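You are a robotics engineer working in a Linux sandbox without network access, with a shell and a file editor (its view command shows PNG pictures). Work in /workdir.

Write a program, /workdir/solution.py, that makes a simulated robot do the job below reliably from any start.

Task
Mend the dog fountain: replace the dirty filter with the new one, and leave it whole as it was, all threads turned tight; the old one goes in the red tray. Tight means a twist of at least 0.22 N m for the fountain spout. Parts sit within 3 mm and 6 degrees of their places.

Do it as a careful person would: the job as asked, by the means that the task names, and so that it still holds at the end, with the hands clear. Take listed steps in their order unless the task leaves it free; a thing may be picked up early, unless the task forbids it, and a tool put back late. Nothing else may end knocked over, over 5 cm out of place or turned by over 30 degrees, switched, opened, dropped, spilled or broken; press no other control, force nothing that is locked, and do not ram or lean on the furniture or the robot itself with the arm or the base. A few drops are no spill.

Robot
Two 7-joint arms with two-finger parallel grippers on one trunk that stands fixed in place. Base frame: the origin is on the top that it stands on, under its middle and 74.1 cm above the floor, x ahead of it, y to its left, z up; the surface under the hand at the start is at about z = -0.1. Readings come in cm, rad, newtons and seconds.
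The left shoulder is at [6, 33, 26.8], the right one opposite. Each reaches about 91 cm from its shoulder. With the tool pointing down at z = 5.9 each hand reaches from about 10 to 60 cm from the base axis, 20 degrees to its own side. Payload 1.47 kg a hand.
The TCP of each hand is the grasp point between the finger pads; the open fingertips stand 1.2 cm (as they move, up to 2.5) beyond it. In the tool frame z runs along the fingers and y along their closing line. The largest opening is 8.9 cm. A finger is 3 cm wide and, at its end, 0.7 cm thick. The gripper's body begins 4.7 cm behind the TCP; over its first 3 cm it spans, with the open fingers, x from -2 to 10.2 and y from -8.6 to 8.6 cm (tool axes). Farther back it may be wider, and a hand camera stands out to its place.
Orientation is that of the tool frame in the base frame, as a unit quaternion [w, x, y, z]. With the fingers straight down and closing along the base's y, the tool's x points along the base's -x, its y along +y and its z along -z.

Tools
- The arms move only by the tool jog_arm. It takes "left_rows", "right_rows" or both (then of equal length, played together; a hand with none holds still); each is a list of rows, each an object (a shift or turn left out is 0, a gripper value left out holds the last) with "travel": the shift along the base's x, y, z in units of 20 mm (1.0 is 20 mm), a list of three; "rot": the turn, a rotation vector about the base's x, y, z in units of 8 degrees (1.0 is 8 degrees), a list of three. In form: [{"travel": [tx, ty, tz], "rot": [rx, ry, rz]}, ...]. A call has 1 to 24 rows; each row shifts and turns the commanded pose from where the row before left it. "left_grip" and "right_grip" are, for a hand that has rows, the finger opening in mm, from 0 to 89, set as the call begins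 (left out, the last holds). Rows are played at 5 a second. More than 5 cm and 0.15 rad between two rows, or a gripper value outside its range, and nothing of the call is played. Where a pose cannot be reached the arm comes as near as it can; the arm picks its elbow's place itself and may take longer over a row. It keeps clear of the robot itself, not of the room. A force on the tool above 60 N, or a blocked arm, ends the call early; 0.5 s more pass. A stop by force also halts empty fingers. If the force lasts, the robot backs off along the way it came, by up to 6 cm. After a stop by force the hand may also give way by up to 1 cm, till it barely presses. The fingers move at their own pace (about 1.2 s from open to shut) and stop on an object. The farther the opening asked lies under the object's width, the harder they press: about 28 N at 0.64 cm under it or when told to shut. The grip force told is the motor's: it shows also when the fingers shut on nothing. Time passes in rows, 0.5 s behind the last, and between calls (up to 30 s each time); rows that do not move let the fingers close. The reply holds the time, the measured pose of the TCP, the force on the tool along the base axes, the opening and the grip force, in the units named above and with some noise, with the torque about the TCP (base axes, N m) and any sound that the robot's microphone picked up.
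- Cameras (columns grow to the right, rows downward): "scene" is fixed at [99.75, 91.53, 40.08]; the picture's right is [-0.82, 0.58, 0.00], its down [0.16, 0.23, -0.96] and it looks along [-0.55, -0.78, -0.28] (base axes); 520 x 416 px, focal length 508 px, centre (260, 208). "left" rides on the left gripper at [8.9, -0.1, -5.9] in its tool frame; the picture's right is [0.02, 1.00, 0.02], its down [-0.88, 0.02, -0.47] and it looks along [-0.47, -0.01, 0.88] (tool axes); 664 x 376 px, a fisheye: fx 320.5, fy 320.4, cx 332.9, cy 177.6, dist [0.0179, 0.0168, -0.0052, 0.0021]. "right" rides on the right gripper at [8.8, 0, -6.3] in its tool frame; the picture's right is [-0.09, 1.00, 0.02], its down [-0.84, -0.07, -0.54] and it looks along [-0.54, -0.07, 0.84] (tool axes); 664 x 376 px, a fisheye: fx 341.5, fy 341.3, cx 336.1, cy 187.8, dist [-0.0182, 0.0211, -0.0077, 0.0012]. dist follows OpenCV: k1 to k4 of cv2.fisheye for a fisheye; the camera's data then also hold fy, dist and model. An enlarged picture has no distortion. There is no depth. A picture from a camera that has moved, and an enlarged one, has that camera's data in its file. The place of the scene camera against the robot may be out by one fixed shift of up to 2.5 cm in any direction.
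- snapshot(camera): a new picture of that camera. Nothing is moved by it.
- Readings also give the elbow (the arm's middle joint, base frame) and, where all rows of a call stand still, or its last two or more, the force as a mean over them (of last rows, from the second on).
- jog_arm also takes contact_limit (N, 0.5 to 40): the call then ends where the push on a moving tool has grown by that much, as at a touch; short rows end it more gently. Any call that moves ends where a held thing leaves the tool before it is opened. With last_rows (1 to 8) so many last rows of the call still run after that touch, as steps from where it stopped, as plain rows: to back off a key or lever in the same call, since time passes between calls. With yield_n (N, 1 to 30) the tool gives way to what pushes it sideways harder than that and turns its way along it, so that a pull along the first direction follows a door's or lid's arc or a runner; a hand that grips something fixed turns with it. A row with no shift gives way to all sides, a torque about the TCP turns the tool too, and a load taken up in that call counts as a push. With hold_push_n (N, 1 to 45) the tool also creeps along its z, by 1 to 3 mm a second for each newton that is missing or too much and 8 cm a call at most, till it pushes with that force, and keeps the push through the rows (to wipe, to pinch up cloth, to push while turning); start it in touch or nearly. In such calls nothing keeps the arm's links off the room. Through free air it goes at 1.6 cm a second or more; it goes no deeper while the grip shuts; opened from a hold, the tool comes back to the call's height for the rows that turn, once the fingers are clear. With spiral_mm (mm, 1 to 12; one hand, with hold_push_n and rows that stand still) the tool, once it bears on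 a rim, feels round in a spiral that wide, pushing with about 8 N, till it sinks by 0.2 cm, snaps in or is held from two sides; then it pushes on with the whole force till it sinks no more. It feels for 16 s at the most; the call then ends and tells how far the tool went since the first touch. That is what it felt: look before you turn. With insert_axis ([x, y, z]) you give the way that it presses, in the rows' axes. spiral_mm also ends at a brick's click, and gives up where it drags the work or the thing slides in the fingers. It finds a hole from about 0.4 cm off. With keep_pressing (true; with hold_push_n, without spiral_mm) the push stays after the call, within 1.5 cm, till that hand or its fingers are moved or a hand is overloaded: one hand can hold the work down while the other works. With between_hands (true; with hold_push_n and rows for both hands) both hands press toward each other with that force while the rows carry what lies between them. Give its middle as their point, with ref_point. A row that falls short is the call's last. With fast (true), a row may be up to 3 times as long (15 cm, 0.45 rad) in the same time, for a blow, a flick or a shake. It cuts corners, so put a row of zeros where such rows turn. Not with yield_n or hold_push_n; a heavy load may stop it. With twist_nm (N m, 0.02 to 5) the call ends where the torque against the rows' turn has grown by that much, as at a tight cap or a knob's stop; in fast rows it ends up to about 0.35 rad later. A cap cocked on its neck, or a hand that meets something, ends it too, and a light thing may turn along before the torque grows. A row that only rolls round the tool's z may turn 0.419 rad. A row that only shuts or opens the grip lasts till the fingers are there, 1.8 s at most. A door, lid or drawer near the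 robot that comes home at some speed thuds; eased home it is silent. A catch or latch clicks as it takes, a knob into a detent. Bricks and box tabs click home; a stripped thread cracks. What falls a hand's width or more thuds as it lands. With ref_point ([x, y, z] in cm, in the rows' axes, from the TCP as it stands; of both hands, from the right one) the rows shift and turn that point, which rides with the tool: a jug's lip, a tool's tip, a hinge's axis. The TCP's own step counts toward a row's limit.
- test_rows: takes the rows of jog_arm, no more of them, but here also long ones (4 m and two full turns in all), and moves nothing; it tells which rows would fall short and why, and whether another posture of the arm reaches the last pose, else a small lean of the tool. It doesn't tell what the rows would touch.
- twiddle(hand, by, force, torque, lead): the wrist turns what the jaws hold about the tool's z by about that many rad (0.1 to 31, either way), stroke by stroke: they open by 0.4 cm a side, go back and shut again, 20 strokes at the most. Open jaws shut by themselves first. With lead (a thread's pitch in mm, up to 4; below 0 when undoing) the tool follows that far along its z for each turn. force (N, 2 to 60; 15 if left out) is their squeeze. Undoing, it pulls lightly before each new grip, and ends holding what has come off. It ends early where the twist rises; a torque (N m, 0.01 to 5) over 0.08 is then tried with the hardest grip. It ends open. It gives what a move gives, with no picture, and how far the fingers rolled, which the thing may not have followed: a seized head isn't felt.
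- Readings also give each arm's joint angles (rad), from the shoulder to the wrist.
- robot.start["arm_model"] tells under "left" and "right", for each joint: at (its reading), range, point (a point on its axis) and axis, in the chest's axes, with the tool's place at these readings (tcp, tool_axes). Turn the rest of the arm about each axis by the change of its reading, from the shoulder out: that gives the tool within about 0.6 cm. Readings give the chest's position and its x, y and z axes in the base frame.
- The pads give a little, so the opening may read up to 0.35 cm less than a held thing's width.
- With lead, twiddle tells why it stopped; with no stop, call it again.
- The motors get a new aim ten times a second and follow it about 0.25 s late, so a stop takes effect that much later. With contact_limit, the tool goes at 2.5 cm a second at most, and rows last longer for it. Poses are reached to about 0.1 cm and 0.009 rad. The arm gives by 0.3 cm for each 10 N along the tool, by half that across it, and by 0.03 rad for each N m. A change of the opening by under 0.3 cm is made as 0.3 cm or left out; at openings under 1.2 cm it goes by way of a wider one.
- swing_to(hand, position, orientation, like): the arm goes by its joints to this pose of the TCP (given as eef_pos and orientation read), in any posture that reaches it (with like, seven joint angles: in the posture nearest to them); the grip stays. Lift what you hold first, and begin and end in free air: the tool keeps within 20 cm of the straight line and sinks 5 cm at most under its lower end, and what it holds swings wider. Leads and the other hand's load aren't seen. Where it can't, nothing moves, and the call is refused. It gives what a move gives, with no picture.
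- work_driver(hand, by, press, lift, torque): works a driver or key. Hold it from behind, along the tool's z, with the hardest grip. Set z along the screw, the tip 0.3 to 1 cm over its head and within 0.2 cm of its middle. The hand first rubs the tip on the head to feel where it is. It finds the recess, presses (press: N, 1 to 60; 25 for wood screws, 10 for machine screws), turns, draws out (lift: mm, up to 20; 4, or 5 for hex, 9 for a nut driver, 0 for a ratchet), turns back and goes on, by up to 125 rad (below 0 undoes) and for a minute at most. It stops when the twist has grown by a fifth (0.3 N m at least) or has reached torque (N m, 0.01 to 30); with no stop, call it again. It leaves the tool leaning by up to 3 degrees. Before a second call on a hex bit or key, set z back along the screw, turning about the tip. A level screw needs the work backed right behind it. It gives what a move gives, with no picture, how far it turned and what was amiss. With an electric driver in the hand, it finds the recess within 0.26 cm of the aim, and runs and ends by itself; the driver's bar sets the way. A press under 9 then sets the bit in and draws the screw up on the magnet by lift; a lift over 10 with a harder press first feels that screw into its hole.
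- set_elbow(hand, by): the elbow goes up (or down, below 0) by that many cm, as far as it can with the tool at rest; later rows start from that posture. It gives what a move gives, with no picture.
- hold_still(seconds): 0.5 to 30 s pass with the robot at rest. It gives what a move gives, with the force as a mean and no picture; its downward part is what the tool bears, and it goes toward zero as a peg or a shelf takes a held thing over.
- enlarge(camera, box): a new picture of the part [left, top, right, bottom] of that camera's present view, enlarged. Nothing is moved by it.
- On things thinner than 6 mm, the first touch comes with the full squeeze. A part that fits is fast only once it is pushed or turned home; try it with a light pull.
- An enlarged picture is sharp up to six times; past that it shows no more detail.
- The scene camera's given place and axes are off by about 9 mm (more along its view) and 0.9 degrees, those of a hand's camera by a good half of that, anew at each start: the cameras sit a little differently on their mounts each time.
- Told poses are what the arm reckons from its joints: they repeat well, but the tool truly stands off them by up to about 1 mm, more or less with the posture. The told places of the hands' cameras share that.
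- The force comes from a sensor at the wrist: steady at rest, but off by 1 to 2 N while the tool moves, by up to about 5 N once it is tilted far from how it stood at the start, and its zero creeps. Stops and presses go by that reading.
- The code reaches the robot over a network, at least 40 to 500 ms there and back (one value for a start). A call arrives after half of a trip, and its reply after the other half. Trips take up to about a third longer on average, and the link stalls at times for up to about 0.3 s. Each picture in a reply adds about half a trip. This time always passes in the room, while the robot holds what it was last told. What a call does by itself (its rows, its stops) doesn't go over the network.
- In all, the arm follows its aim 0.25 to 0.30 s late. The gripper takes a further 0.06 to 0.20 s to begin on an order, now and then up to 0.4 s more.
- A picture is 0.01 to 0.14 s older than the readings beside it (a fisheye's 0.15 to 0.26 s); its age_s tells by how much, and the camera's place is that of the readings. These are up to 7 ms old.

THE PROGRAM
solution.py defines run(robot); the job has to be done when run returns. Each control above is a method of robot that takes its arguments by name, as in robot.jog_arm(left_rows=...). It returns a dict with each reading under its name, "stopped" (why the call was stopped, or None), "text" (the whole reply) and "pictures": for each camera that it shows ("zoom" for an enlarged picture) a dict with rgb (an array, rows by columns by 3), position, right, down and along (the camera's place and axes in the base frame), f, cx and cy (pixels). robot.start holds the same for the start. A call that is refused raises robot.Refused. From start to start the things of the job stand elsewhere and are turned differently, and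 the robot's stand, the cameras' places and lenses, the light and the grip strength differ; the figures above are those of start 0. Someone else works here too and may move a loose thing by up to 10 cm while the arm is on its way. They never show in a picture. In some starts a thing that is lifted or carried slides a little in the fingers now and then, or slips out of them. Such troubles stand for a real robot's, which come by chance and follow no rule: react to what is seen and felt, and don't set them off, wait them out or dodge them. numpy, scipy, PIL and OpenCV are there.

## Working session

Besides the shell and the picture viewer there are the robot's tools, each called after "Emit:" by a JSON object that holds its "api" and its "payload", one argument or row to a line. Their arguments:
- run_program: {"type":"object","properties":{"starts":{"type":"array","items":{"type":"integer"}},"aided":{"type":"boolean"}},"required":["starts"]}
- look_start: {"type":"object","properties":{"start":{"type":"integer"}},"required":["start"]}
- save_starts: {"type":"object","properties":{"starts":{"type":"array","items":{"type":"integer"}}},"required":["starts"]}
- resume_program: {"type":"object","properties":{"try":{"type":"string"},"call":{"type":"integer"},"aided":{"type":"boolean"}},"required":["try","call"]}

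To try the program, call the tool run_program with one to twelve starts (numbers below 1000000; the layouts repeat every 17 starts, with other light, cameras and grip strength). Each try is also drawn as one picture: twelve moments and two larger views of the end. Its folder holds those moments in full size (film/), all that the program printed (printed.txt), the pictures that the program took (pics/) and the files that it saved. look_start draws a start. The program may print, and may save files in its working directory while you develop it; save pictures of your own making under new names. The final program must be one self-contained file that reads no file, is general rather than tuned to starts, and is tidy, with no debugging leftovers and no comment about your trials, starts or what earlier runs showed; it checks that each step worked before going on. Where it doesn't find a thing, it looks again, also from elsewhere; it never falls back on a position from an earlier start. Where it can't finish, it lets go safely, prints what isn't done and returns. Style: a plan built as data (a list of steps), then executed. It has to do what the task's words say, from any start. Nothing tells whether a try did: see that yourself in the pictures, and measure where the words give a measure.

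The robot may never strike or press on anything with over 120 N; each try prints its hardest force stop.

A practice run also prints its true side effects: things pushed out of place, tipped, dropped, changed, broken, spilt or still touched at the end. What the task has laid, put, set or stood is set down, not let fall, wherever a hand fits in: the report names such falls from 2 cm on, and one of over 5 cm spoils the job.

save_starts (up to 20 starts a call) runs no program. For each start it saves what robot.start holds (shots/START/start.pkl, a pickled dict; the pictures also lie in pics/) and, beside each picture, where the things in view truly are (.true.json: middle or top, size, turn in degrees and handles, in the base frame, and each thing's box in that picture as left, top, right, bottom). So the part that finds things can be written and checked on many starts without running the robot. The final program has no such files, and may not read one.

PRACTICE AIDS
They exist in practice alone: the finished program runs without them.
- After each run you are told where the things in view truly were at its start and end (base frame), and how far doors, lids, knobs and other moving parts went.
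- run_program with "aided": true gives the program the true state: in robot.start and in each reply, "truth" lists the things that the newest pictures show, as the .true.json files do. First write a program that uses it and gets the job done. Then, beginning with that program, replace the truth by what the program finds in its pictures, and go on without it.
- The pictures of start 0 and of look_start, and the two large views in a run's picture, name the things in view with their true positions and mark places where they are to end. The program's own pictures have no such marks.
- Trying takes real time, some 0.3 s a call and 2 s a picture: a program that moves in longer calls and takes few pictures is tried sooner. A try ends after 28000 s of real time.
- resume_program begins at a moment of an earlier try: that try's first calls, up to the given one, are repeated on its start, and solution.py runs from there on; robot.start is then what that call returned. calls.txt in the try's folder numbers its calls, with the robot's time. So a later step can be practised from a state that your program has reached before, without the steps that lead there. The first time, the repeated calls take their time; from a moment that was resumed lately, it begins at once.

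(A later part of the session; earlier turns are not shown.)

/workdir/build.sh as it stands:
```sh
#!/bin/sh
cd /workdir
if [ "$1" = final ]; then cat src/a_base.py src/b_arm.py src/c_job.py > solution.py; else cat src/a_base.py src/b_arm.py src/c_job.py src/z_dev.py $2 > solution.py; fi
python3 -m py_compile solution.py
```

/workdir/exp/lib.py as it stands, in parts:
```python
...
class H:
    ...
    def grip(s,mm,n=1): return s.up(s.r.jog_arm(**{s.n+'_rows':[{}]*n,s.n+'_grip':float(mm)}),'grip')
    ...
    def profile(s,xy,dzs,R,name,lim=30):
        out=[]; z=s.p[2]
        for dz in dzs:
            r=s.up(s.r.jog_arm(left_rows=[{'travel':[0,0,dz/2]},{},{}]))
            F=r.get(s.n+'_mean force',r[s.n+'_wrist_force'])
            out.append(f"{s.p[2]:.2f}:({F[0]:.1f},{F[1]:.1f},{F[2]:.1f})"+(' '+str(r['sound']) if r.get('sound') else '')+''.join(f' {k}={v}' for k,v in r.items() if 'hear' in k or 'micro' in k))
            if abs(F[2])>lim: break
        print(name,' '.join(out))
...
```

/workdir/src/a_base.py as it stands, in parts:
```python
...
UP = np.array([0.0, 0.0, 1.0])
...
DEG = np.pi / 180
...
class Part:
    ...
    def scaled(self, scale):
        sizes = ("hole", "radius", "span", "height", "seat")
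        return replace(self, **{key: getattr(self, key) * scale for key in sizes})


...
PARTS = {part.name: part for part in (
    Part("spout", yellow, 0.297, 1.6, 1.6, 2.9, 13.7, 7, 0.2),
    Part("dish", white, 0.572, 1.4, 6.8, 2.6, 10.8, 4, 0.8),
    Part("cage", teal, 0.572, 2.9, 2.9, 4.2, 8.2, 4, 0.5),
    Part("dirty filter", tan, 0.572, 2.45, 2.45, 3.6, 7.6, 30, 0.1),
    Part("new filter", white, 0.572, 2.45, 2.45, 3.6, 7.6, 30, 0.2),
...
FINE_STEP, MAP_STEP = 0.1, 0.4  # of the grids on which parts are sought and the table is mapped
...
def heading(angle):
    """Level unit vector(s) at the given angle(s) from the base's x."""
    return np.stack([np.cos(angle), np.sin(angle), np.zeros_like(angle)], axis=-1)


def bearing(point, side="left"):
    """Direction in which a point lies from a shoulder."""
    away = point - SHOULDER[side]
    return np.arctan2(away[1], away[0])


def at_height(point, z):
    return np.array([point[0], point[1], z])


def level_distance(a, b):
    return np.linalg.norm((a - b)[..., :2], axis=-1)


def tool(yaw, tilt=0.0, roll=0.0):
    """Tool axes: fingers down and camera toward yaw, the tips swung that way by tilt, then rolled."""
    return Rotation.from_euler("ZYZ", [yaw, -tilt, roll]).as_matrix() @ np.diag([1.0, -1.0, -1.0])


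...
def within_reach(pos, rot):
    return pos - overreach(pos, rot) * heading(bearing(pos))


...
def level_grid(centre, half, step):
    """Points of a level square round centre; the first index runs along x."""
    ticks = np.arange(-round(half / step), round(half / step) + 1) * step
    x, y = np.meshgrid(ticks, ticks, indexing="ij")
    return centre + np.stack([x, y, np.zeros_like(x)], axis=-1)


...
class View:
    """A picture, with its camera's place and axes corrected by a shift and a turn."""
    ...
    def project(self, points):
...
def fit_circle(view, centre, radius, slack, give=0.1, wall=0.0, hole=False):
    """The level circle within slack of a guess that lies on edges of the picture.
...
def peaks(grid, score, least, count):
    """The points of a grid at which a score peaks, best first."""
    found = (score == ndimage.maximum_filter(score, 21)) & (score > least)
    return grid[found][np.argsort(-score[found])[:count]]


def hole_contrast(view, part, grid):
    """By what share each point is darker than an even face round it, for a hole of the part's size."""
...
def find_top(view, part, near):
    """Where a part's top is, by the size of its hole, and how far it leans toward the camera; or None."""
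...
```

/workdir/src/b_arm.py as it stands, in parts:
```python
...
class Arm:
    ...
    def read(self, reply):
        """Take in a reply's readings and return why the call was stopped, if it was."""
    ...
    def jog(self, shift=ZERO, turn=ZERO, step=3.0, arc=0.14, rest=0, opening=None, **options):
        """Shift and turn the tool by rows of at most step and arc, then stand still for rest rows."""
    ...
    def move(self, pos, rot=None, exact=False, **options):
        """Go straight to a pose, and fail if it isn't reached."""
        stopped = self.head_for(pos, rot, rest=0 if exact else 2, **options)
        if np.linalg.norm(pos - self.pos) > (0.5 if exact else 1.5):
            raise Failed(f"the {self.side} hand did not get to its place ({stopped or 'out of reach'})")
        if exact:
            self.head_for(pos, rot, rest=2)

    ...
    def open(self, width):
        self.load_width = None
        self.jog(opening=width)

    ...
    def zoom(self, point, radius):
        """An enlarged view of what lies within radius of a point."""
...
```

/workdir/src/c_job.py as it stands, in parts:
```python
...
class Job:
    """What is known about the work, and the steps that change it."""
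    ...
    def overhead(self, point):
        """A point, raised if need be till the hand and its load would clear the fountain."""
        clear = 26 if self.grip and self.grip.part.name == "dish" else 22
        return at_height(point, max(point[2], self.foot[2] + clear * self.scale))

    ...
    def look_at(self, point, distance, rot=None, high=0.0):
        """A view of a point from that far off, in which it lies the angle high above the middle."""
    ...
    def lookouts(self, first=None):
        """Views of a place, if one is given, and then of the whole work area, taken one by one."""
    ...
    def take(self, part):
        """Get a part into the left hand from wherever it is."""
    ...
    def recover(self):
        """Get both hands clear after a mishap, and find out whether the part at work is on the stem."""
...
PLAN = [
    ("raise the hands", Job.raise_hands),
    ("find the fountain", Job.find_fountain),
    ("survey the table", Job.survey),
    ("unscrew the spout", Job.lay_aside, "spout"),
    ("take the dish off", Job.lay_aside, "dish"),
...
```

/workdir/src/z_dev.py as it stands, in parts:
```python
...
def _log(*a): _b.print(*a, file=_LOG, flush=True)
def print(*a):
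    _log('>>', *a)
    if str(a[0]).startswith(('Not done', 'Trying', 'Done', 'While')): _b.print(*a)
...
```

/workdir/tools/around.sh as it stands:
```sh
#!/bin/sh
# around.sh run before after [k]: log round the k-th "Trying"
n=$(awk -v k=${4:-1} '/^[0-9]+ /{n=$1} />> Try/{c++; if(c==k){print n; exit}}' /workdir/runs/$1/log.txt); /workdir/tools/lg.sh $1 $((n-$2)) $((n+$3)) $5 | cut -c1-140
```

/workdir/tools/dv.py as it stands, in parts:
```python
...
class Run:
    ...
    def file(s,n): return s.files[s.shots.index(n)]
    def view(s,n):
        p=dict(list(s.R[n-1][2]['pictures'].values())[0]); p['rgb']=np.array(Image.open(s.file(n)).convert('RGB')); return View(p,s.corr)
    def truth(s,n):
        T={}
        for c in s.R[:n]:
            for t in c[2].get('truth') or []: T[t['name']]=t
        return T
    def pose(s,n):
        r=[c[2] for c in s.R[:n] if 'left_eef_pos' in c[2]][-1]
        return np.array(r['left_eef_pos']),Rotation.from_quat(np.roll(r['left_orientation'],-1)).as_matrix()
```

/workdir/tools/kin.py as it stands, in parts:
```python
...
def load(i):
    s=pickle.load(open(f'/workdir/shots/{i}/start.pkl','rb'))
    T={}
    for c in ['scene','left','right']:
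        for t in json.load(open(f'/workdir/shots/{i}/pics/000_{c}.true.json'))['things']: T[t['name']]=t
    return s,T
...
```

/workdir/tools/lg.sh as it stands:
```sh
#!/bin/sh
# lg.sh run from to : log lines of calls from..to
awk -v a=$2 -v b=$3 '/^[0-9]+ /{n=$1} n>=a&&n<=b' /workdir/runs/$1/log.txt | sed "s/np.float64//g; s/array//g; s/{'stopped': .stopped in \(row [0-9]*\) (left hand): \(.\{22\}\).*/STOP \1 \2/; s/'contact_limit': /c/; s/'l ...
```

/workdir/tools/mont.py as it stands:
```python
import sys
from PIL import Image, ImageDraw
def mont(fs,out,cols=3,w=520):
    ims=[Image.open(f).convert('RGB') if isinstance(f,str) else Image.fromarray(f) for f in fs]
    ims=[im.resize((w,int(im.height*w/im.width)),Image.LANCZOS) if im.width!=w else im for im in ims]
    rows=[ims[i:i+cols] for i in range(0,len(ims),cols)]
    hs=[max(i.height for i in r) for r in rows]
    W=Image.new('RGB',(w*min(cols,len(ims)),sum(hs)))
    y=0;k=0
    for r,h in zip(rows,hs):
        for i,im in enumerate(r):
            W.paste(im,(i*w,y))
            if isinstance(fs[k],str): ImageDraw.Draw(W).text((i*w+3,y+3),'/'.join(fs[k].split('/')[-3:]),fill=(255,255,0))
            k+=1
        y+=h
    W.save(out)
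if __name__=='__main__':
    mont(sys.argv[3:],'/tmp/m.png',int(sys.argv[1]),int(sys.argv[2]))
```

```bash
cd /workdir && grep ">> berths" runs/027_start119/log.txt; tools/around.sh 027_start119 8 16; grep ">> grip" runs/027_start119/log.txt | tr '\n' ' '
```

```text
>> berths {'dish': array([37.93, 31.58, -0.12]), 'spout': array([32.33, 17.18, -0.12]), 'cage': array([41.13, 16.78, -0.12])} {'new filter': array([83.71, 19.46,  3.67])} [17.66 13.6   2.38]
223 422.3 jog l {g52.15} [32.34 17.3 9.91] F [0.2 0.0 0.1] w 5.19 
      == sight_top spout
224 enlarge {'camera': 'left'}
>> sight_top [32.35 17.27  2.78] -0.0
225 426.3 jog l {c5} [32.37 17.3 2.93] F [0.0 -0.4 0.3] w 5.19 
226 427.6 jog l  [32.37 17.23 2.97] F [0.0 -0.2 0.1] w 5.19 
      == sight_top spout
227 enlarge {'camera': 'left'}
>> sight_top [32.34 17.26  2.74] -0.0
228 429.7 jog l {g0.0} [32.37 17.23 2.98] F [0.1 -0.2 0.3] w 2.97 
229 431.2 jog l  [32.33 17.24 6.98] F [0.1 -0.3 -0.3] w 2.97 
  == put_on_stem
    == find_bowl
230 433.4 jog l  [32.34 17.21 20.61] F [0.2 -0.1 -0.2] w 2.97 
231 435.2 jog l  [41.51 20.89 21.74] F [0.0 -0.1 0.1] w 0.0 STOP row 6 the held thing left th
   foot [57.77 28.31 -0.12] scale 0.942 corr 
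>> Trying to fit the spout: the part slipped out of the fingers
== recover
232 437.0 jog l {g40.0} [41.49 20.9 21.73] F [-0.2 -0.1 -0.2] w 3.99 
233 437.9 jog l {c8} [41.49 20.9 21.73] F [0.0 0.0 -0.2] w 3.99 
  == free_bowl
== fit spout
  == take spout
    == pick_up spout
      == find_part spout
234 440.6 jog l  [47.3 18.02 23.31] F [-0.3 -0.2 0.1] w 3.99 
235 snapshot {'camera': 'left'}
236 enlarge {'camera': 'left'}
237 enlarge {'camera': 'left'}
238 enlarge {'camera': 'left'}
239 444.7 jog l  [39.86 22.93 28.13] F [0.0 -0.1 0.0] w 3.99 
240 446.6 swi l  [39.85 22.91 28.11] F [0.0 -0.1 0.2] w 3.99 
241 snapshot {'camera': 'left'}
242 enlarge {'camera': 'left'}
243 enlarge {'camera': 'left'}
244 enlarge {'camera': 'left'}
245 enlarge {'camera': 'left'}
246 451.2 jog l  [46.71 22.64 38.03] F [0.0 0.0 0.2] w 3.99 
247 snapshot {'camera': 'left'}
>> grip [-0.04  0.    0.46] -0.1 >> grip [-0.04 -0.03  0.77] 0.0 >> grip [ 0.04 -0.01  0.2 ] -0.1 >> grip [ 0.42 -0.01  0.24] 14.9 >> grip [-0.03 -0.02  0.93] -0.2 
```

View /workdir/runs/027_start119/film.png

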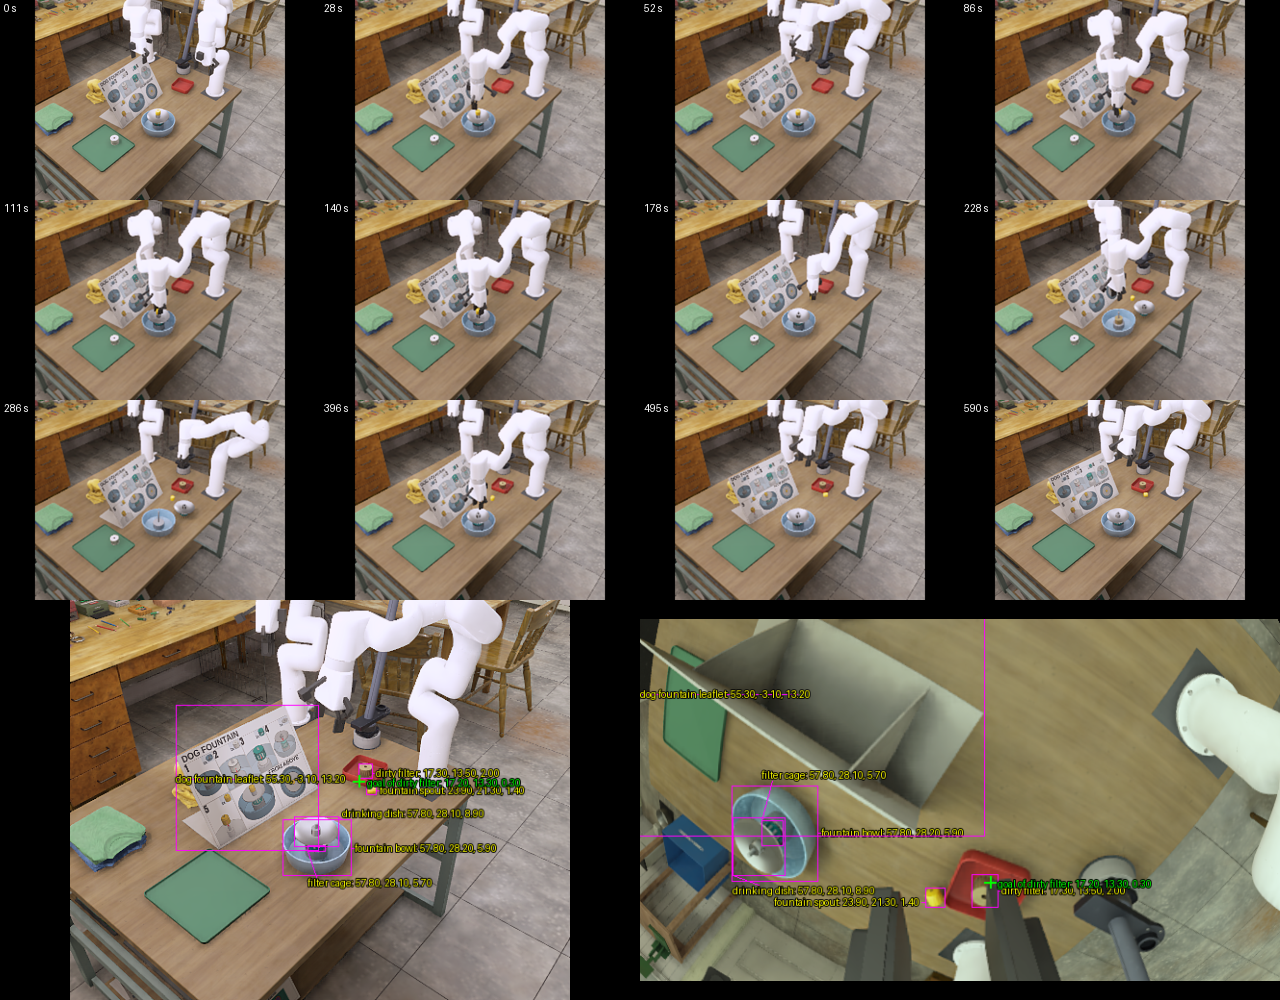

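```bash
cd /workdir && tools/around.sh 027_start119 7 3 2; cat > /tmp/t1.py <<'E'
exec(open('/workdir/tools/dv.py').read())
# all check_grip calls: found?
ims=[]
for d in sorted(glob.glob('/workdir/runs/02[567]*')):
    R=Run(d); L=R.log.split('\n'); part=None; out=[]
    for i,l in enumerate(L):
        if '== take ' in l: part=l.split('take ')[1]
        if '== check_grip' in l:
            n=int(L[i+1].split()[0]); j=i
            while '>> grip' not in L[j]: j+=1
            g=np.array(re.search(r'\[(.*)\]',L[j]).group(1).split(),float); p,r=R.pose(n); e=p+r@g
            P=PARTS[part].scaled(R.scale); v=R.view(n); f=find_top(v,P,e)
            if not f or np.linalg.norm(f[0]-e)>0.3:
                grid=level_grid(e,4,FINE_STEP); h=hole_contrast(v,P,grid); c=fit_circle(v,e,P.hole,0.25,give=0.3,hole=True)
                print(d[-3:],n,part,'MISS',round(h.max(),3),round(c.support,2))
                if len(out)<1: ims.append(R.file(n)); out.append(1)
R=Run('027_start119')
ims+=[R.file(n) for n in (235,236,237)]
mont(ims,'/tmp/a.png',4,330)
E
python3 /tmp/t1.py
```

```text
261 enlarge {'camera': 'left'}
262 467.0 jog l  [45.42 18.61 38.01] F [0.0 0.1 0.1] w 3.99 
263 469.8 jog l  [57.75 38.16 37.99] F [0.1 0.0 0.0] w 3.99 
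264 snapshot {'camera': 'left'}
265 enlarge {'camera': 'left'}
>> find_part [68.7   6.12  2.61]
266 474.5 jog l  [68.64 6.2 20.58] F [0.1 0.2 0.2] w 3.99 
267 476.4 jog l {g52.15} [68.7 6.09 9.8] F [0.1 0.0 0.1] w 5.19 
      == sight_top spout
268 enlarge {'camera': 'left'}
>> Trying to fit the spout: the spout is no longer where it was
== recover
269 477.9 jog l {g63.9} [68.75 6.11 9.88] F [0.4 0.5 0.5] w 6.39 
270 483.2 jog l {c8} [68.76 6.12 20.68] F [0.1 0.0 0.2] w 6.39 
  == free_bowl
== fit spout
  == take spout
    == pick_up spout
      == find_part spout
271 484.7 jog l  [70.95 4.25 24.12] F [0.3 -0.2 0.2] w 6.39 
t35 113 dish MISS 0.281 0.83
107 222 cage MISS 0.174 0.82
108 98 spout MISS 0.255 0.33
116 141 dirty filter MISS 0.441 0.65
118 119 cage MISS 0.121 0.29
118 126 cage MISS 0.283 0.36
118 134 cage MISS 0.14 0.29
118 142 cage MISS 0.195 0.25
118 149 cage MISS 0.195 0.33
118 156 cage MISS 0.206 0.29
120 114 dish MISS 0.253 0.83
120 171 dirty filter MISS 0.439 0.65
126 97 spout MISS 0.28 1.0
126 146 dirty filter MISS 0.318 0.5
130 93 spout MISS 0.267 0.31
130 169 new filter MISS 0.292 1.0
```

View /tmp/a.png

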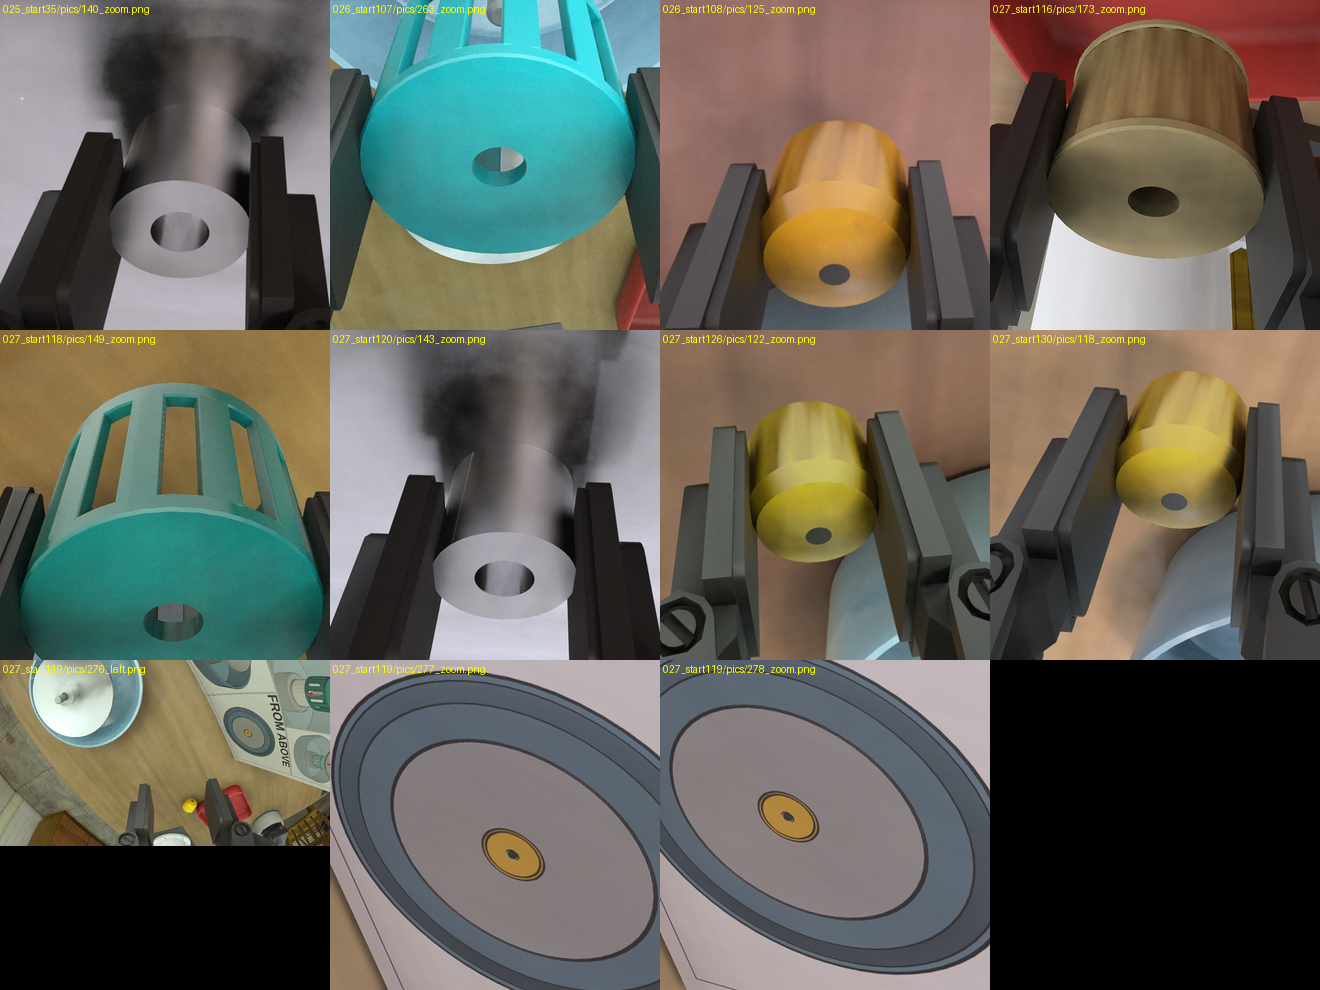

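```bash
cd /workdir
cat > tools/mkzoom.py <<'E'
# dataset of close-ups: (run, call, part, kind, guess, true top or None)
exec(open('/workdir/tools/dv.py').read())
TN={'spout':'fountain spout','dish':'drinking dish','cage':'filter cage'}
D=[]
for d in sorted(glob.glob('/workdir/runs/02[5-9]*')+glob.glob('/workdir/runs/03*')):
    R=Run(d); L=R.log.split('\n'); part=None
    for i,l in enumerate(L):
        if '== take ' in l: part=l.split('take ')[1]
        if '== check_grip' in l or '== sight_top' in l:
            n=int(L[i+1].split()[0]); j=i+2
            while not L[j].startswith('>>'): j+=1
            m=re.search(r'\[(.*)\]',L[j])
            if not m: continue
            g=np.array(m.group(1).split(),float); p,r=R.pose(n)
            kind='grip' if 'check' in l else 'sight'; nm=part if kind=='grip' else l.split('sight_top ')[1]
            e=p+r@g if kind=='grip' else g
            v=R.view(n); pic={k:x for k,x in v.picture.items() if k!='rgb'}
            D.append(dict(run=d[-3:],n=n,part=nm,kind=kind,e=e,scale=R.scale,corr=R.corr,pic=pic,file=R.file(n),p=p,r=r,T=R.truth(n).get(TN.get(nm,nm))))
pickle.dump(D,open('/tmp/zoom.pkl','wb')); print(len(D))
E
python3 tools/mkzoom.py; cat > /tmp/t1.py <<'E'
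exec(open('/workdir/tools/dv.py').read())
D=pickle.load(open('/tmp/zoom.pkl','rb'))
for x in D:
    if (x['run'],x['n']) in [('108',98),('126',97),('130',93),('130',169),('116',141),('126',146),('120',114),('t35',113),('118',119)]:
        v=View({**x['pic'],'rgb':np.array(Image.open(x['file']).convert('RGB'))},x['corr']); P=PARTS[x['part']].scaled(x['scale']); e=x['e']
        grid=level_grid(e,4,FINE_STEP); h=hole_contrast(v,P,grid)
        print(x['run'],x['part'],v.picture['rgb'].shape,round(v.picture['f']),(e-x['p'])@x['r'])
        for s in peaks(grid,h,0.03,3):
            c=fit_circle(v,s,P.hole,0.25,give=0.3,hole=True); print('    ',((s-e)@x['r'])[:2],round(c.radius/P.hole,2),round(c.oval,3),round(c.support,2))
        f=find_top(v,P,e); print('   ->',f and ((f[0]-x['p'])@x['r'],round(f[1]/DEG,1)))
E
python3 /tmp/t1.py
```

```text
358
t35 dish (664, 664, 3) 1056 [-0.04  0.02  0.92]
     [ 3.66 -0.51] 1.06 0.041 0.35
     [3.74 1.5 ] 0.72 0.005 0.4
     [1.72 1.48] 0.98 0.007 0.18
   -> None
108 spout (664, 664, 3) 947 [-0.   0.   0.2]
     [2.42 1.36] 0.61 0.019 0.71
     [ 2.39 -1.25] 0.92 0.037 0.5
     [0.4  0.03] 0.96 -0.001 1.0
   -> (array([-2.58,  1.86,  5.52]), np.float64(16.4))
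116 dirty filter (664, 664, 3) 939 [-0.   -0.    0.31]
     [ 0.33 -0.11] 1.04 0.071 0.6
     [ 3.32 -1.75] 0.92 0.013 0.25
     [2.68 1.7 ] 0.75 0.025 0.38
   -> None
118 cage (664, 664, 3) 957 [ 0.04 -0.02  0.55]
     [-1.16 -0.32] 0.79 0.012 0.35
   -> None
120 dish (664, 664, 3) 975 [0.03 0.01 0.9 ]
     [1.95 1.41] 1.12 0.014 0.18
     [3.92 1.1 ] 0.77 -0.001 0.51
     [ 3.67 -0.48] 1.26 -0.009 0.25
   -> None
126 spout (664, 664, 3) 1077 [ 0.  -0.   0.2]
     [2.52 0.94] 1.17 0.036 0.36
     [1.64 2.74] 0.78 -0.056 0.29
     [-1.75  2.57] 0.96 -0.007 0.46
   -> None
126 dirty filter (664, 664, 3) 1082 [0.   0.   0.31]
     [0.11 0.08] 0.98 0.032 0.56
     [2.66 1.81] 1.11 0.073 0.31
     [ 2.23 -2.04] 1.19 0.116 0.25
   -> None
130 spout (664, 664, 3) 932 [ 0.  -0.   0.2]
     [-1.84 -2.84] 1.47 0.007 0.26
     [-1.78  2.4 ] 1.17 -0.013 0.43
     [ 3.03 -1.  ] 1.4 0.042 0.42
   -> None
130 new filter (664, 664, 3) 928 [ 0.02 -0.1   0.19]
     [ 2.62 -1.64] 0.98 0.004 0.32
     [-3.57 -0.36] 1.23 -0.007 0.26
     [2.12 2.46] 0.64 0.017 0.32
   -> None
```

```bash
cd /workdir && cat > /tmp/t1.py <<'E'
exec(open('/workdir/tools/dv.py').read())
D=pickle.load(open('/tmp/zoom.pkl','rb'))
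def V(x): return View({**x['pic'],'rgb':np.array(Image.open(x['file']).convert('RGB'))},x['corr'])
# mean edge strength on rings (radius, depth), near half and far half, over upright sightings
rs=np.arange(0.2,3.2,0.02); ds=np.arange(-0.4,4.7,0.02); ims=[]
for name in PARTS:
    acc=np.zeros((len(ds),len(rs))); k=0
    for x in D:
        if x['part']!=name or k>=30: continue
        v=V(x); P=PARTS[name].scaled(x['scale']); f=find_top(v,P,x['e'])
        if not f or np.linalg.norm(f[0]-x['e'])>0.3: continue
        im=cv2.GaussianBlur(v.picture['rgb'].astype(np.float32),(0,0),1.5); gx=cv2.Sobel(im,-1,1,0)/8; gy=cv2.Sobel(im,-1,0,1)/8
        a0=np.arctan2(*(v.eye-f[0])[1::-1])
        for a in a0+np.linspace(-np.pi,np.pi,24,endpoint=False):
            p=f[0]+x['scale']*(rs[None,:,None]*heading(a)-ds[:,None,None]*UP); u=v.project(p); t=v.project(p+0.01*heading(a+np.pi/2))-u; t/=np.linalg.norm(t,axis=-1,keepdims=True)
            u=(u-0.5).astype(np.float32); X=cv2.remap(gx,u,None,1); Y=cv2.remap(gy,u,None,1)
            acc+=np.tanh(np.maximum(np.linalg.norm(X*t[...,1:]-Y*t[...,:1],axis=-1)-2*np.linalg.norm(X*t[...,:1]+Y*t[...,1:],axis=-1),0)/4)
        k+=1
    acc/=24*k
    pk=np.argwhere((acc==ndimage.maximum_filter(acc,11))&(acc>0.17)); print(name,k,[(round(rs[j],2).item(),round(ds[i],2).item(),round(acc[i,j],2).item()) for i,j in pk][:9])
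    ims.append(np.clip(acc*500,0,255).astype(np.uint8))
Image.fromarray(np.hstack(ims)).resize((1125,382)).save('/tmp/a.png')
E
python3 /tmp/t1.py
```

```text
spout 30 [(0.3, 0.0, 1.0), (1.4, 0.32, 0.87), (1.6, 0.84, 0.44), (1.62, 1.52, 0.2), (1.62, 1.84, 0.2), (1.62, 2.38, 0.2), (1.58, 2.9, 0.47)]
dish 30 [(0.96, -0.34, 0.24), (0.58, 0.0, 1.0), (1.4, 0.0, 0.77), (1.02, 0.4, 0.22), (1.4, 0.7, 0.2), (1.4, 1.3, 0.18), (1.4, 2.28, 0.27), (1.12, 2.46, 0.17)]
cage 30 [(0.58, 0.02, 0.96), (2.88, 0.06, 0.85), (0.34, 0.22, 0.33), (0.56, 0.38, 0.34), (2.92, 2.92, 0.18), (2.92, 3.44, 0.22), (2.92, 3.58, 0.24), (2.9, 4.08, 0.32)]
dirty filter 29 [(2.74, -0.36, 0.19), (0.58, 0.0, 0.99), (2.38, 0.0, 0.65), (2.42, 0.26, 0.44), (1.66, 0.82, 0.17), (1.82, 0.92, 0.18), (2.44, 3.2, 0.42), (2.46, 3.5, 0.44), (2.2, 3.92, 0.32)]
new filter 30 [(0.58, 0.0, 1.0), (2.44, 0.08, 0.9), (0.52, 1.28, 0.37), (2.64, 1.58, 0.29), (0.52, 2.18, 0.32), (0.52, 2.74, 0.29), (0.54, 3.2, 0.3), (2.46, 3.38, 0.25), (0.56, 3.5, 0.29)]
```

```bash
cd /workdir && cp -r src src_v027 && cat > exp/fit.py <<'E'
PROFILES = {
 "spout": ((0.3, 0), (1.4, 0.32), (1.6, 0.84), (1.59, 2.9), (0.55, 2.9)),
 "dish": ((0.575, 0), (1.4, 0), (1.4, 2.28)),
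 "cage": ((0.575, 0), (2.88, 0.05), (2.9, 4.12), (2.6, 4.2)),
 "dirty filter": ((0.575, 0), (2.42, 0.05), (2.45, 3.5), (0.575, 3.6)),
 "new filter": ((0.575, 0), (2.42, 0.05), (2.45, 3.5), (0.575, 3.6)),
}
def unit(vectors):
    return vectors / (np.linalg.norm(vectors, axis=-1, keepdims=True) + 1e-12)

@dataclass
class Sighting:
    top: np.ndarray
    axis: np.ndarray
    support: float = 0.0

def outline(view, profile, top, axis):
    """Points on those edges of a part that a view shows, and the ways across the edges in the picture."""
    side = unit(np.cross(axis, view.eye - top))
    angles = np.linspace(0, 2 * np.pi, 40, endpoint=False)[:, None]
    spokes = np.cos(angles) * side + np.sin(angles) * np.cross(side, axis)
    radius, depth = profile.T[..., None, None]
    rings = top + radius * spokes - depth * axis
    faces = np.diff(depth, axis=0) * spokes + np.diff(radius, axis=0) * axis
    facing = np.pad(np.sum(faces * (view.eye - rings[1:]), axis=-1) > 0, ((1, 1), (0, 0)))
    shown = facing[1:] | facing[:-1]
    points, ways = rings[shown], np.broadcast_to(np.cross(axis, spokes), rings.shape)[shown]
    pixels = view.project(points)
    inside = np.all((pixels > 0) & (pixels < view.picture["rgb"].shape[1::-1]), axis=-1)
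    along = unit(view.project(points + 0.01 * ways) - pixels)
    return points[inside], along[inside] @ [[0, 1], [-1, 0]]

class Edges:
    def __init__(self, view, blur):
        image = cv2.GaussianBlur(np.sqrt(view.picture["rgb"].astype(np.float32) + 10), (0, 0), blur)
        x, y = (cv2.Sobel(image, -1, *order, scale=blur / 8) for order in ((1, 0), (0, 1)))
        self.tensor = np.stack([(x * x - y * y).sum(axis=2), 2 * (x * y).sum(axis=2)], axis=-1)
    def strength(self, pixels, across):
        t = cv2.remap(self.tensor, (pixels - 0.5).astype(np.float32), None, cv2.INTER_LINEAR)
        x, y = across.T
        net = t[..., 0] * (x * x - y * y) + t[..., 1] * 2 * x * y
        return np.sqrt(np.maximum(3 * net - 2 * np.linalg.norm(t, axis=-1), 0))

def fit_part(view, profile, near, axes, slack=1.5, dbg=False, prior=1.0):
    sight = near - view.eye
    distance, height, radius = np.linalg.norm(sight), profile[-1, 1], profile[2, 0]
    pixel = distance / view.picture["f"]
    step = 0.15
    edges = Edges(view, 0.6 * step / pixel)
    ticks = np.arange(-slack, slack + 0.01, step)
    frame = np.array([*view.axes.T[:2], sight / radius])
    shifts = np.stack(np.meshgrid(ticks, ticks, np.arange(-3, 4) * radius / distance * 0.5), -1).reshape(-1, 3) @ frame
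    best = (-1,)
    for axis in axes:
        top = near + (axis - axes[0]) * height / 2
        points, across = outline(view, profile, top, axis)
        score = np.tanh(edges.strength(view.project(points + shifts[:, None]), across) / 0.4).mean(axis=1)
        if score.max() > best[0]:
            best = score.max(), top + shifts[score.argmax()], axis
    _, top, axis = best
    axis0 = axis
    blur = max(1.5, view.picture["f"] / 1500)
    edges = Edges(view, blur)
    for band in (0.2, 0.12, 0.07):
        points, across = outline(view, profile, top, axis)
        offsets = np.linspace(-band, band, 31) / pixel
        pixels = view.project(points)
        strength = edges.strength(pixels + offsets[:, None, None] * across, across)
        seen = strength.max(axis=0) > 0.1
        found = pixels + offsets[strength.argmax(axis=0), None] * across
        def misses(x):
            moved = top + x[:3] + Rotation.from_rotvec(x[3:]).apply(points - top)
            return np.r_[np.sum((view.project(moved) - found) * across, axis=1) * pixel * seen, 0.3 * prior * x[3:]]
        fit = least_squares(misses, np.zeros(6), loss="cauchy", f_scale=band / 3)
        top, axis = top + fit.x[:3], Rotation.from_rotvec(fit.x[3:]).apply(axis)
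    return Sighting(top, axis, np.mean(seen & (np.abs(fit.fun[:-3]) < 0.04))), best[0]
E
cat > /tmp/t1.py <<'E'
exec(open('/workdir/tools/dv.py').read()); exec(open('/workdir/exp/fit.py').read())
import time
from multiprocessing import Pool
cv2.setNumThreads(1)
D=pickle.load(open('/tmp/zoom.pkl','rb'))
def V(x): return View({**x['pic'],'rgb':np.array(Image.open(x['file']).convert('RGB'))},x['corr'])
def one(x):
    v=V(x); P=PARTS[x['part']].scaled(x['scale']); f=find_top(v,P,x['e']); rng=np.random.default_rng(x['n'])
    s,c=fit_part(v,np.array(PROFILES[x['part']])*x['scale'],x['e']+rng.uniform(-.5,.5,3),[UP])
    return f,s.top,s.axis,s.support,c,v.eye
t=time.time(); O=Pool(2).map(one,D); print(time.time()-t); pickle.dump(O,open('/tmp/o.pkl','wb'))
for name in PARTS:
  for kind in ('grip','sight'):
    E=[];S=[]
    for x,(f,top,ax,su,c,eye) in zip(D,O):
        if x['part']!=name or x['kind']!=kind: continue
        M=tool(np.arctan2(x['r'][1,0],x['r'][0,0])); S.append((su,c))
        if f and np.linalg.norm(f[0]-top)<0.45: E.append(np.r_[(top-f[0])@M,(ax@M)[:2]/DEG])
        else: print('    ',x['run'],x['n'],'old',f and (f[0]-x['e'])@M,'new',(top-x['e'])@M,(ax@M)[:2]/DEG,round(su,2))
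    print(name,kind,len(E),'mean',np.mean(E,0),'sd',np.std(E,0),'support',np.percentile(S,[0,10,50],axis=0).T.ravel())
E
OMP_NUM_THREADS=1 python3 /tmp/t1.py
```

```text
19.61271858215332
     108 98 old [-2.57  1.86  5.33] new [0.06 0.   0.26] [ 0.   -0.03] 0.96
     126 97 old None new [-0.   -0.02  0.16] [0.49 0.08] 0.91
     130 93 old None new [0.14 0.04 0.22] [ 0.28 -0.08] 0.94
spout grip 44 mean [-0.04  0.    0.03  0.09 -0.02] sd [0.03 0.   0.02 0.31 0.3 ] support [0.89 0.91 0.93 0.58 0.67 0.74]
spout sight 60 mean [-0.02  0.    0.03  0.26 -0.03] sd [0.03 0.   0.04 0.17 0.15] support [0.92 0.93 0.96 0.65 0.81 0.88]
     t35 113 old None new [ 0.09 -0.01  0.04] [-0.17 -0.32] 0.9
     120 114 old None new [ 0.08 -0.01 -0.  ] [-0.1 -0.1] 0.91
dish grip 48 mean [-0.03  0.    0.03  0.   -0.02] sd [0.02 0.   0.02 0.3  0.27] support [0.8  0.83 0.88 0.67 0.73 0.77]
dish sight 44 mean [-0.01  0.    0.02 -0.18 -0.01] sd [0.02 0.   0.03 0.18 0.12] support [0.77 0.81 0.9  0.58 0.65 0.71]
     107 222 old None new [-0.13 -0.02  0.12] [-0.14 -0.03] 0.82
     118 119 old None new [-0.15  0.03 -0.57] [-1.34  0.36] 0.9
     118 126 old None new [-0.07  0.05 -0.63] [0.15 0.17] 0.98
     118 134 old None new [-0.08  0.04 -1.18] [-0.26  0.3 ] 0.83
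     118 142 old None new [0.71 0.07 0.56] [13.82 -0.68] 0.3
     118 149 old None new [0.74 0.09 0.89] [ 2.71 -0.54] 0.25
     118 156 old None new [-0.16  0.03  2.53] [-0.91  1.55] 0.39
cage grip 18 mean [-0.02  0.    0.01  0.23  0.07] sd [0.03 0.   0.02 0.43 0.22] support [0.25 0.56 0.9  0.32 0.45 0.88]
cage sight 19 mean [ 0.02  0.   -0.03  0.18  0.04] sd [0.02 0.   0.02 0.18 0.09] support [0.93 0.94 0.96 0.87 0.93 0.99]
     116 141 old None new [ 0.23  0.   -0.09] [13.02 -0.34] 0.93
     120 171 old None new [ 0.07  0.03 -0.05] [6.61 1.74] 0.98
     126 146 old None new [-0.07  0.   -0.07] [6.95 6.73] 0.88
dirty filter grip 29 mean [ 0.01  0.    0.    1.36 -0.14] sd [0.17 0.01 0.13 1.38 0.5 ] support [0.62 0.71 0.89 0.56 0.75 0.84]
numpy/_core/fromnumeric.py:3860: RuntimeWarning: Mean of empty slice.
  return _methods._mean(a, axis=axis, dtype=dtype,
numpy/_core/_methods.py:144: RuntimeWarning: invalid value encountered in scalar divide
  ret = ret.dtype.type(ret / rcount)
numpy/_core/_methods.py:222: RuntimeWarning: Degrees of freedom <= 0 for slice
  ret = _var(a, axis=axis, dtype=dtype, out=out, ddof=ddof,
numpy/_core/_methods.py:180: RuntimeWarning: invalid value encountered in divide
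  arrmean = um.true_divide(arrmean, div, out=arrmean,
numpy/_core/_methods.py:214: RuntimeWarning: invalid value encountered in scalar divide
  ret = ret.dtype.type(ret / rcount)
Traceback (most recent call last):
  File "/tmp/t1.py", line 20, in <module>
    print(name,kind,len(E),'mean',np.mean(E,0),'sd',np.std(E,0),'support',np.percentile(S,[0,10,50],axis=0).T.ravel())
                                                                          ~~~~~~~~~~~~~^^^^^^^^^^^^^^^^^^^^
IndexError: index -1 is out of bounds for axis 0 with size 0
```

```bash
cd /workdir && cat > /tmp/t2.py <<'E'
exec(open('/workdir/tools/dv.py').read()); exec(open('/workdir/exp/fit.py').read())
D=pickle.load(open('/tmp/zoom.pkl','rb')); O=pickle.load(open('/tmp/o.pkl','rb'))
for name,kind in (('dirty filter','grip'),('new filter','sight'),('new filter','grip')):
    E=[];S=[]
    for x,(f,top,ax,su,c,eye) in zip(D,O):
        if x['part']!=name or x['kind']!=kind: continue
        M=tool(np.arctan2(x['r'][1,0],x['r'][0,0])); S.append((su,c))
        if name=='dirty filter': E.append(np.r_[(top-x['p'])@x['r'],(ax@x['r'])[:2]/DEG])
        elif f and np.linalg.norm(f[0]-top)<0.45: E.append(np.r_[(top-f[0])@M,(ax@M)[:2]/DEG])
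        else: print('    ',x['run'],x['n'],'old',f and (f[0]-x['e'])@M,'new',(top-x['e'])@M,(ax@M)[:2]/DEG,round(su,2))
    print(name,kind,len(E),'mean',np.mean(E,0),'sd',np.std(E,0),'support',np.percentile(S,[0,10,50],axis=0).T.ravel())
    print(np.array(E)[:,3].round(1))
E
python3 /tmp/t2.py
```

```text
dirty filter grip 32 mean [-0.01  0.    0.28  1.17  0.05] sd [0.17 0.02 0.27 1.05 0.43] support [0.62 0.71 0.89 0.56 0.75 0.84]
[ 2.6  0.6  1.1  2.4  2.2  0.4  0.6  1.4  0.   0.2  0.1  0.2  0.5  0.6  1.8  0.8  4.5  1.7  1.8  1.2 -0.2  0.9  0.2  1.8  0.5  0.6  2.1  0.2  0.7  3.1  2.3  0.6]
new filter sight 55 mean [ 0.02 -0.   -0.1   0.35 -0.08] sd [0.03 0.01 0.07 0.63 0.19] support [0.9  0.96 1.   0.95 0.98 1.  ]
[ 0.7  1.1 -0.6 -0.6 -0.1 -0.2 -0.3 -0.3 -0.1  0.2  0.7  0.7  0.9  1.1  0.7  0.6  0.5  0.6 -0.3 -1.5 -0.4 -0.3 -0.2 -0.4  0.5  0.5  1.2  1.3 -0.1 -0.1  0.5  0.5  0.8  1.   0.8 -0.1 -0.1  0.9  0.8
  0.8  1.4  0.7  0.7  0.6  0.6 -0.2 -0.4  1.   1.2  0.2 -0.3  1.3  1.4 -0.4 -0.4]
     130 169 old None new [ 0.06  0.16 -0.02] [ 0.82 -0.06] 0.93
new filter grip 25 mean [ 0.01 -0.   -0.03 -0.49  0.32] sd [0.03 0.   0.04 1.19 0.58] support [0.81 0.87 0.92 0.79 0.85 0.9 ]
[-1.1 -2.3 -0.6 -0.2  0.2  1.3  0.6 -0.2 -2.8 -0.6 -0.5 -3.7  0.4 -0.5  0.5  0.7  0.2  0.2 -1.2  0.8  0.7 -0.9 -0.1 -1.5 -1.9]
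```

```bash
cd /workdir && cat > /tmp/t2.py <<'E'
exec(open('/workdir/tools/dv.py').read()); exec(open('/workdir/exp/fit.py').read())
D=pickle.load(open('/tmp/zoom.pkl','rb')); O=pickle.load(open('/tmp/o.pkl','rb'))
def V(x): return View({**x['pic'],'rgb':np.array(Image.open(x['file']).convert('RGB'))},x['corr'])
ims=[]
L=[(x,o) for x,o in zip(D,O) if x['part']=='new filter' and x['kind']=='grip']
print(np.array([o[0][1]/DEG if o[0] else np.nan for x,o in L]).round(1))
for k in (1,8,11,5):
    x,o=L[k]; v=V(x); im=v.picture['rgb'].copy()
    p,a=outline(v,np.array(PROFILES['new filter'])*x['scale'],o[1],o[2])
    for u in v.project(p): cv2.circle(im,(int(u[0]),int(u[1])),1,(255,0,0),-1)
    ims.append(im)
Image.fromarray(np.hstack(ims[1:3])).save('/tmp/a.png')
E
python3 /tmp/t2.py
```

```text
[-0.1  0.   0.   0.  -0.   1.   0.3 -0.4  0.   0.   0.  -4.3  0.5  0.   0.7  0.3  0.  -0.1 -0.2  0.1  0.2  0.  -0.1  0.   nan  0. ]
```

View /tmp/a.png

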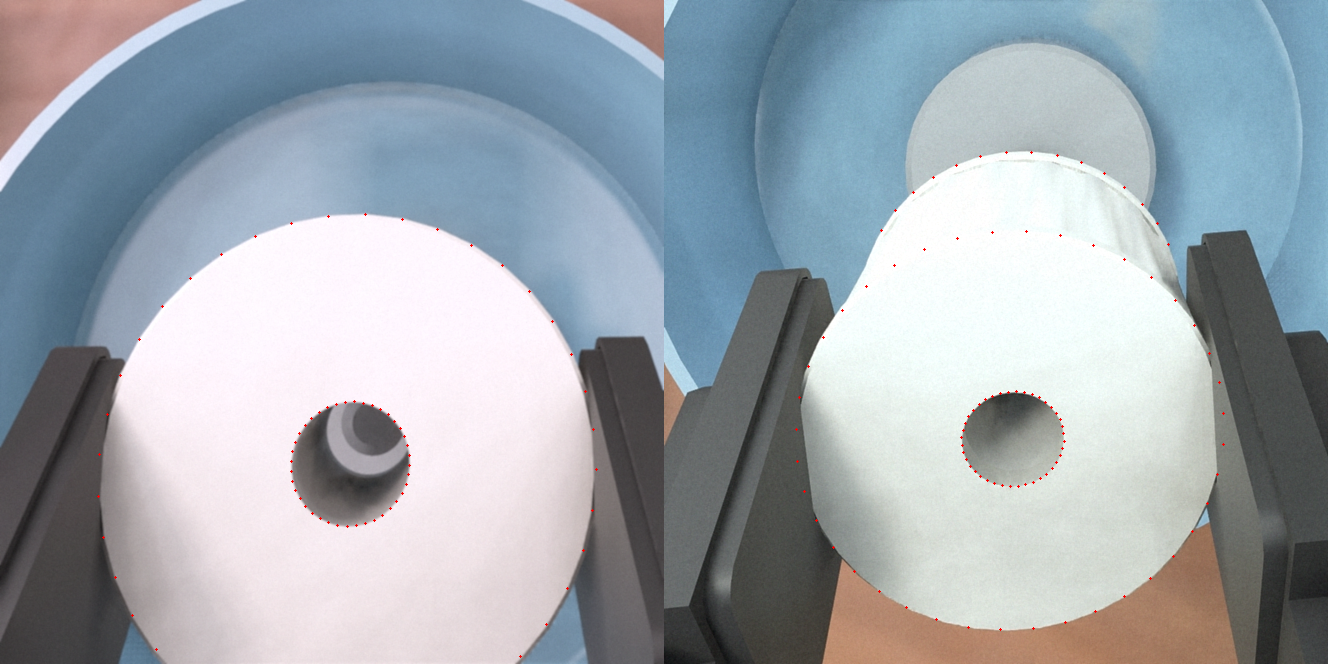

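```bash
cd /workdir
cat > exp/e14.py <<'E'

TN={'spout':'fountain spout','dish':'drinking dish','cage':'filter cage'}
def _truth(job):
    T={}
    for c in _REC:
        for t in c[2].get('truth') or []: T[t['name']]=t
    return T
def drop(job,name):
    arm=job.left; part=job.parts[name]; rng=np.random.default_rng(int(abs(job.foot[0])*1000)+len(name))
    if name=='cage':
        arm.robot.snapshot(camera='scene')
        if level_distance(np.array(_truth(job)['filter cage']['centre']),job.foot)>1: return
    job.take(part)
    goal={'dirty filter':job.red_tray,'new filter':job.foot}.get(name,job.berths.get(name))
    rot=tool(bearing(goal),job.grip.tilt)
    arm.move(within_reach(job.overhead(arm.pos),arm.rot))
    way=at_height(goal,arm.pos[2])-arm.pos; f=rng.uniform(0.3,0.9) if name!='new filter' else rng.uniform(0.1,0.6)
    arm.move(within_reach(arm.pos+f*way,arm.rot))
    arm.load_width=None; job.grip=None
    _log('>> DROP',name,arm.pos)
    arm.jog(way/np.linalg.norm(way)*6,step=2,opening=arm.width+0.6,rest=10)
    arm.robot.snapshot(camera='scene')
def pictures(job):
    for v in job.lookouts(): pass
    job.left.robot.snapshot(camera='scene')
    for name in PARTS:
        t=_truth(job).get(TN.get(name,name))
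        c=np.array(t['centre']); _b.print(name,c,t['tilt'],'d',round(level_distance(c,job.foot),1))
        if c[2]<-3: continue
        try:
            _log('>> SHOT',name)
            job.look_at(c,28); job.left.zoom(c,job.parts[name].span+1.5)
        except (Failed,job.left.robot.Refused) as e: _log('>>',e)
PLAN[3:]=[('drop',drop,n) for n in PARTS]+[('pics',pictures)]
def _run(robot):
    job=Job(robot)
    for w,a,*r in PLAN:
        try: a(job,*r)
        except (Failed,robot.Refused) as e:
            print('Trying',w,r,e); job.at_work=None; job.grip=None; job.recover()
E
./build.sh dev exp/e14.py
```

```text
(no output)
```

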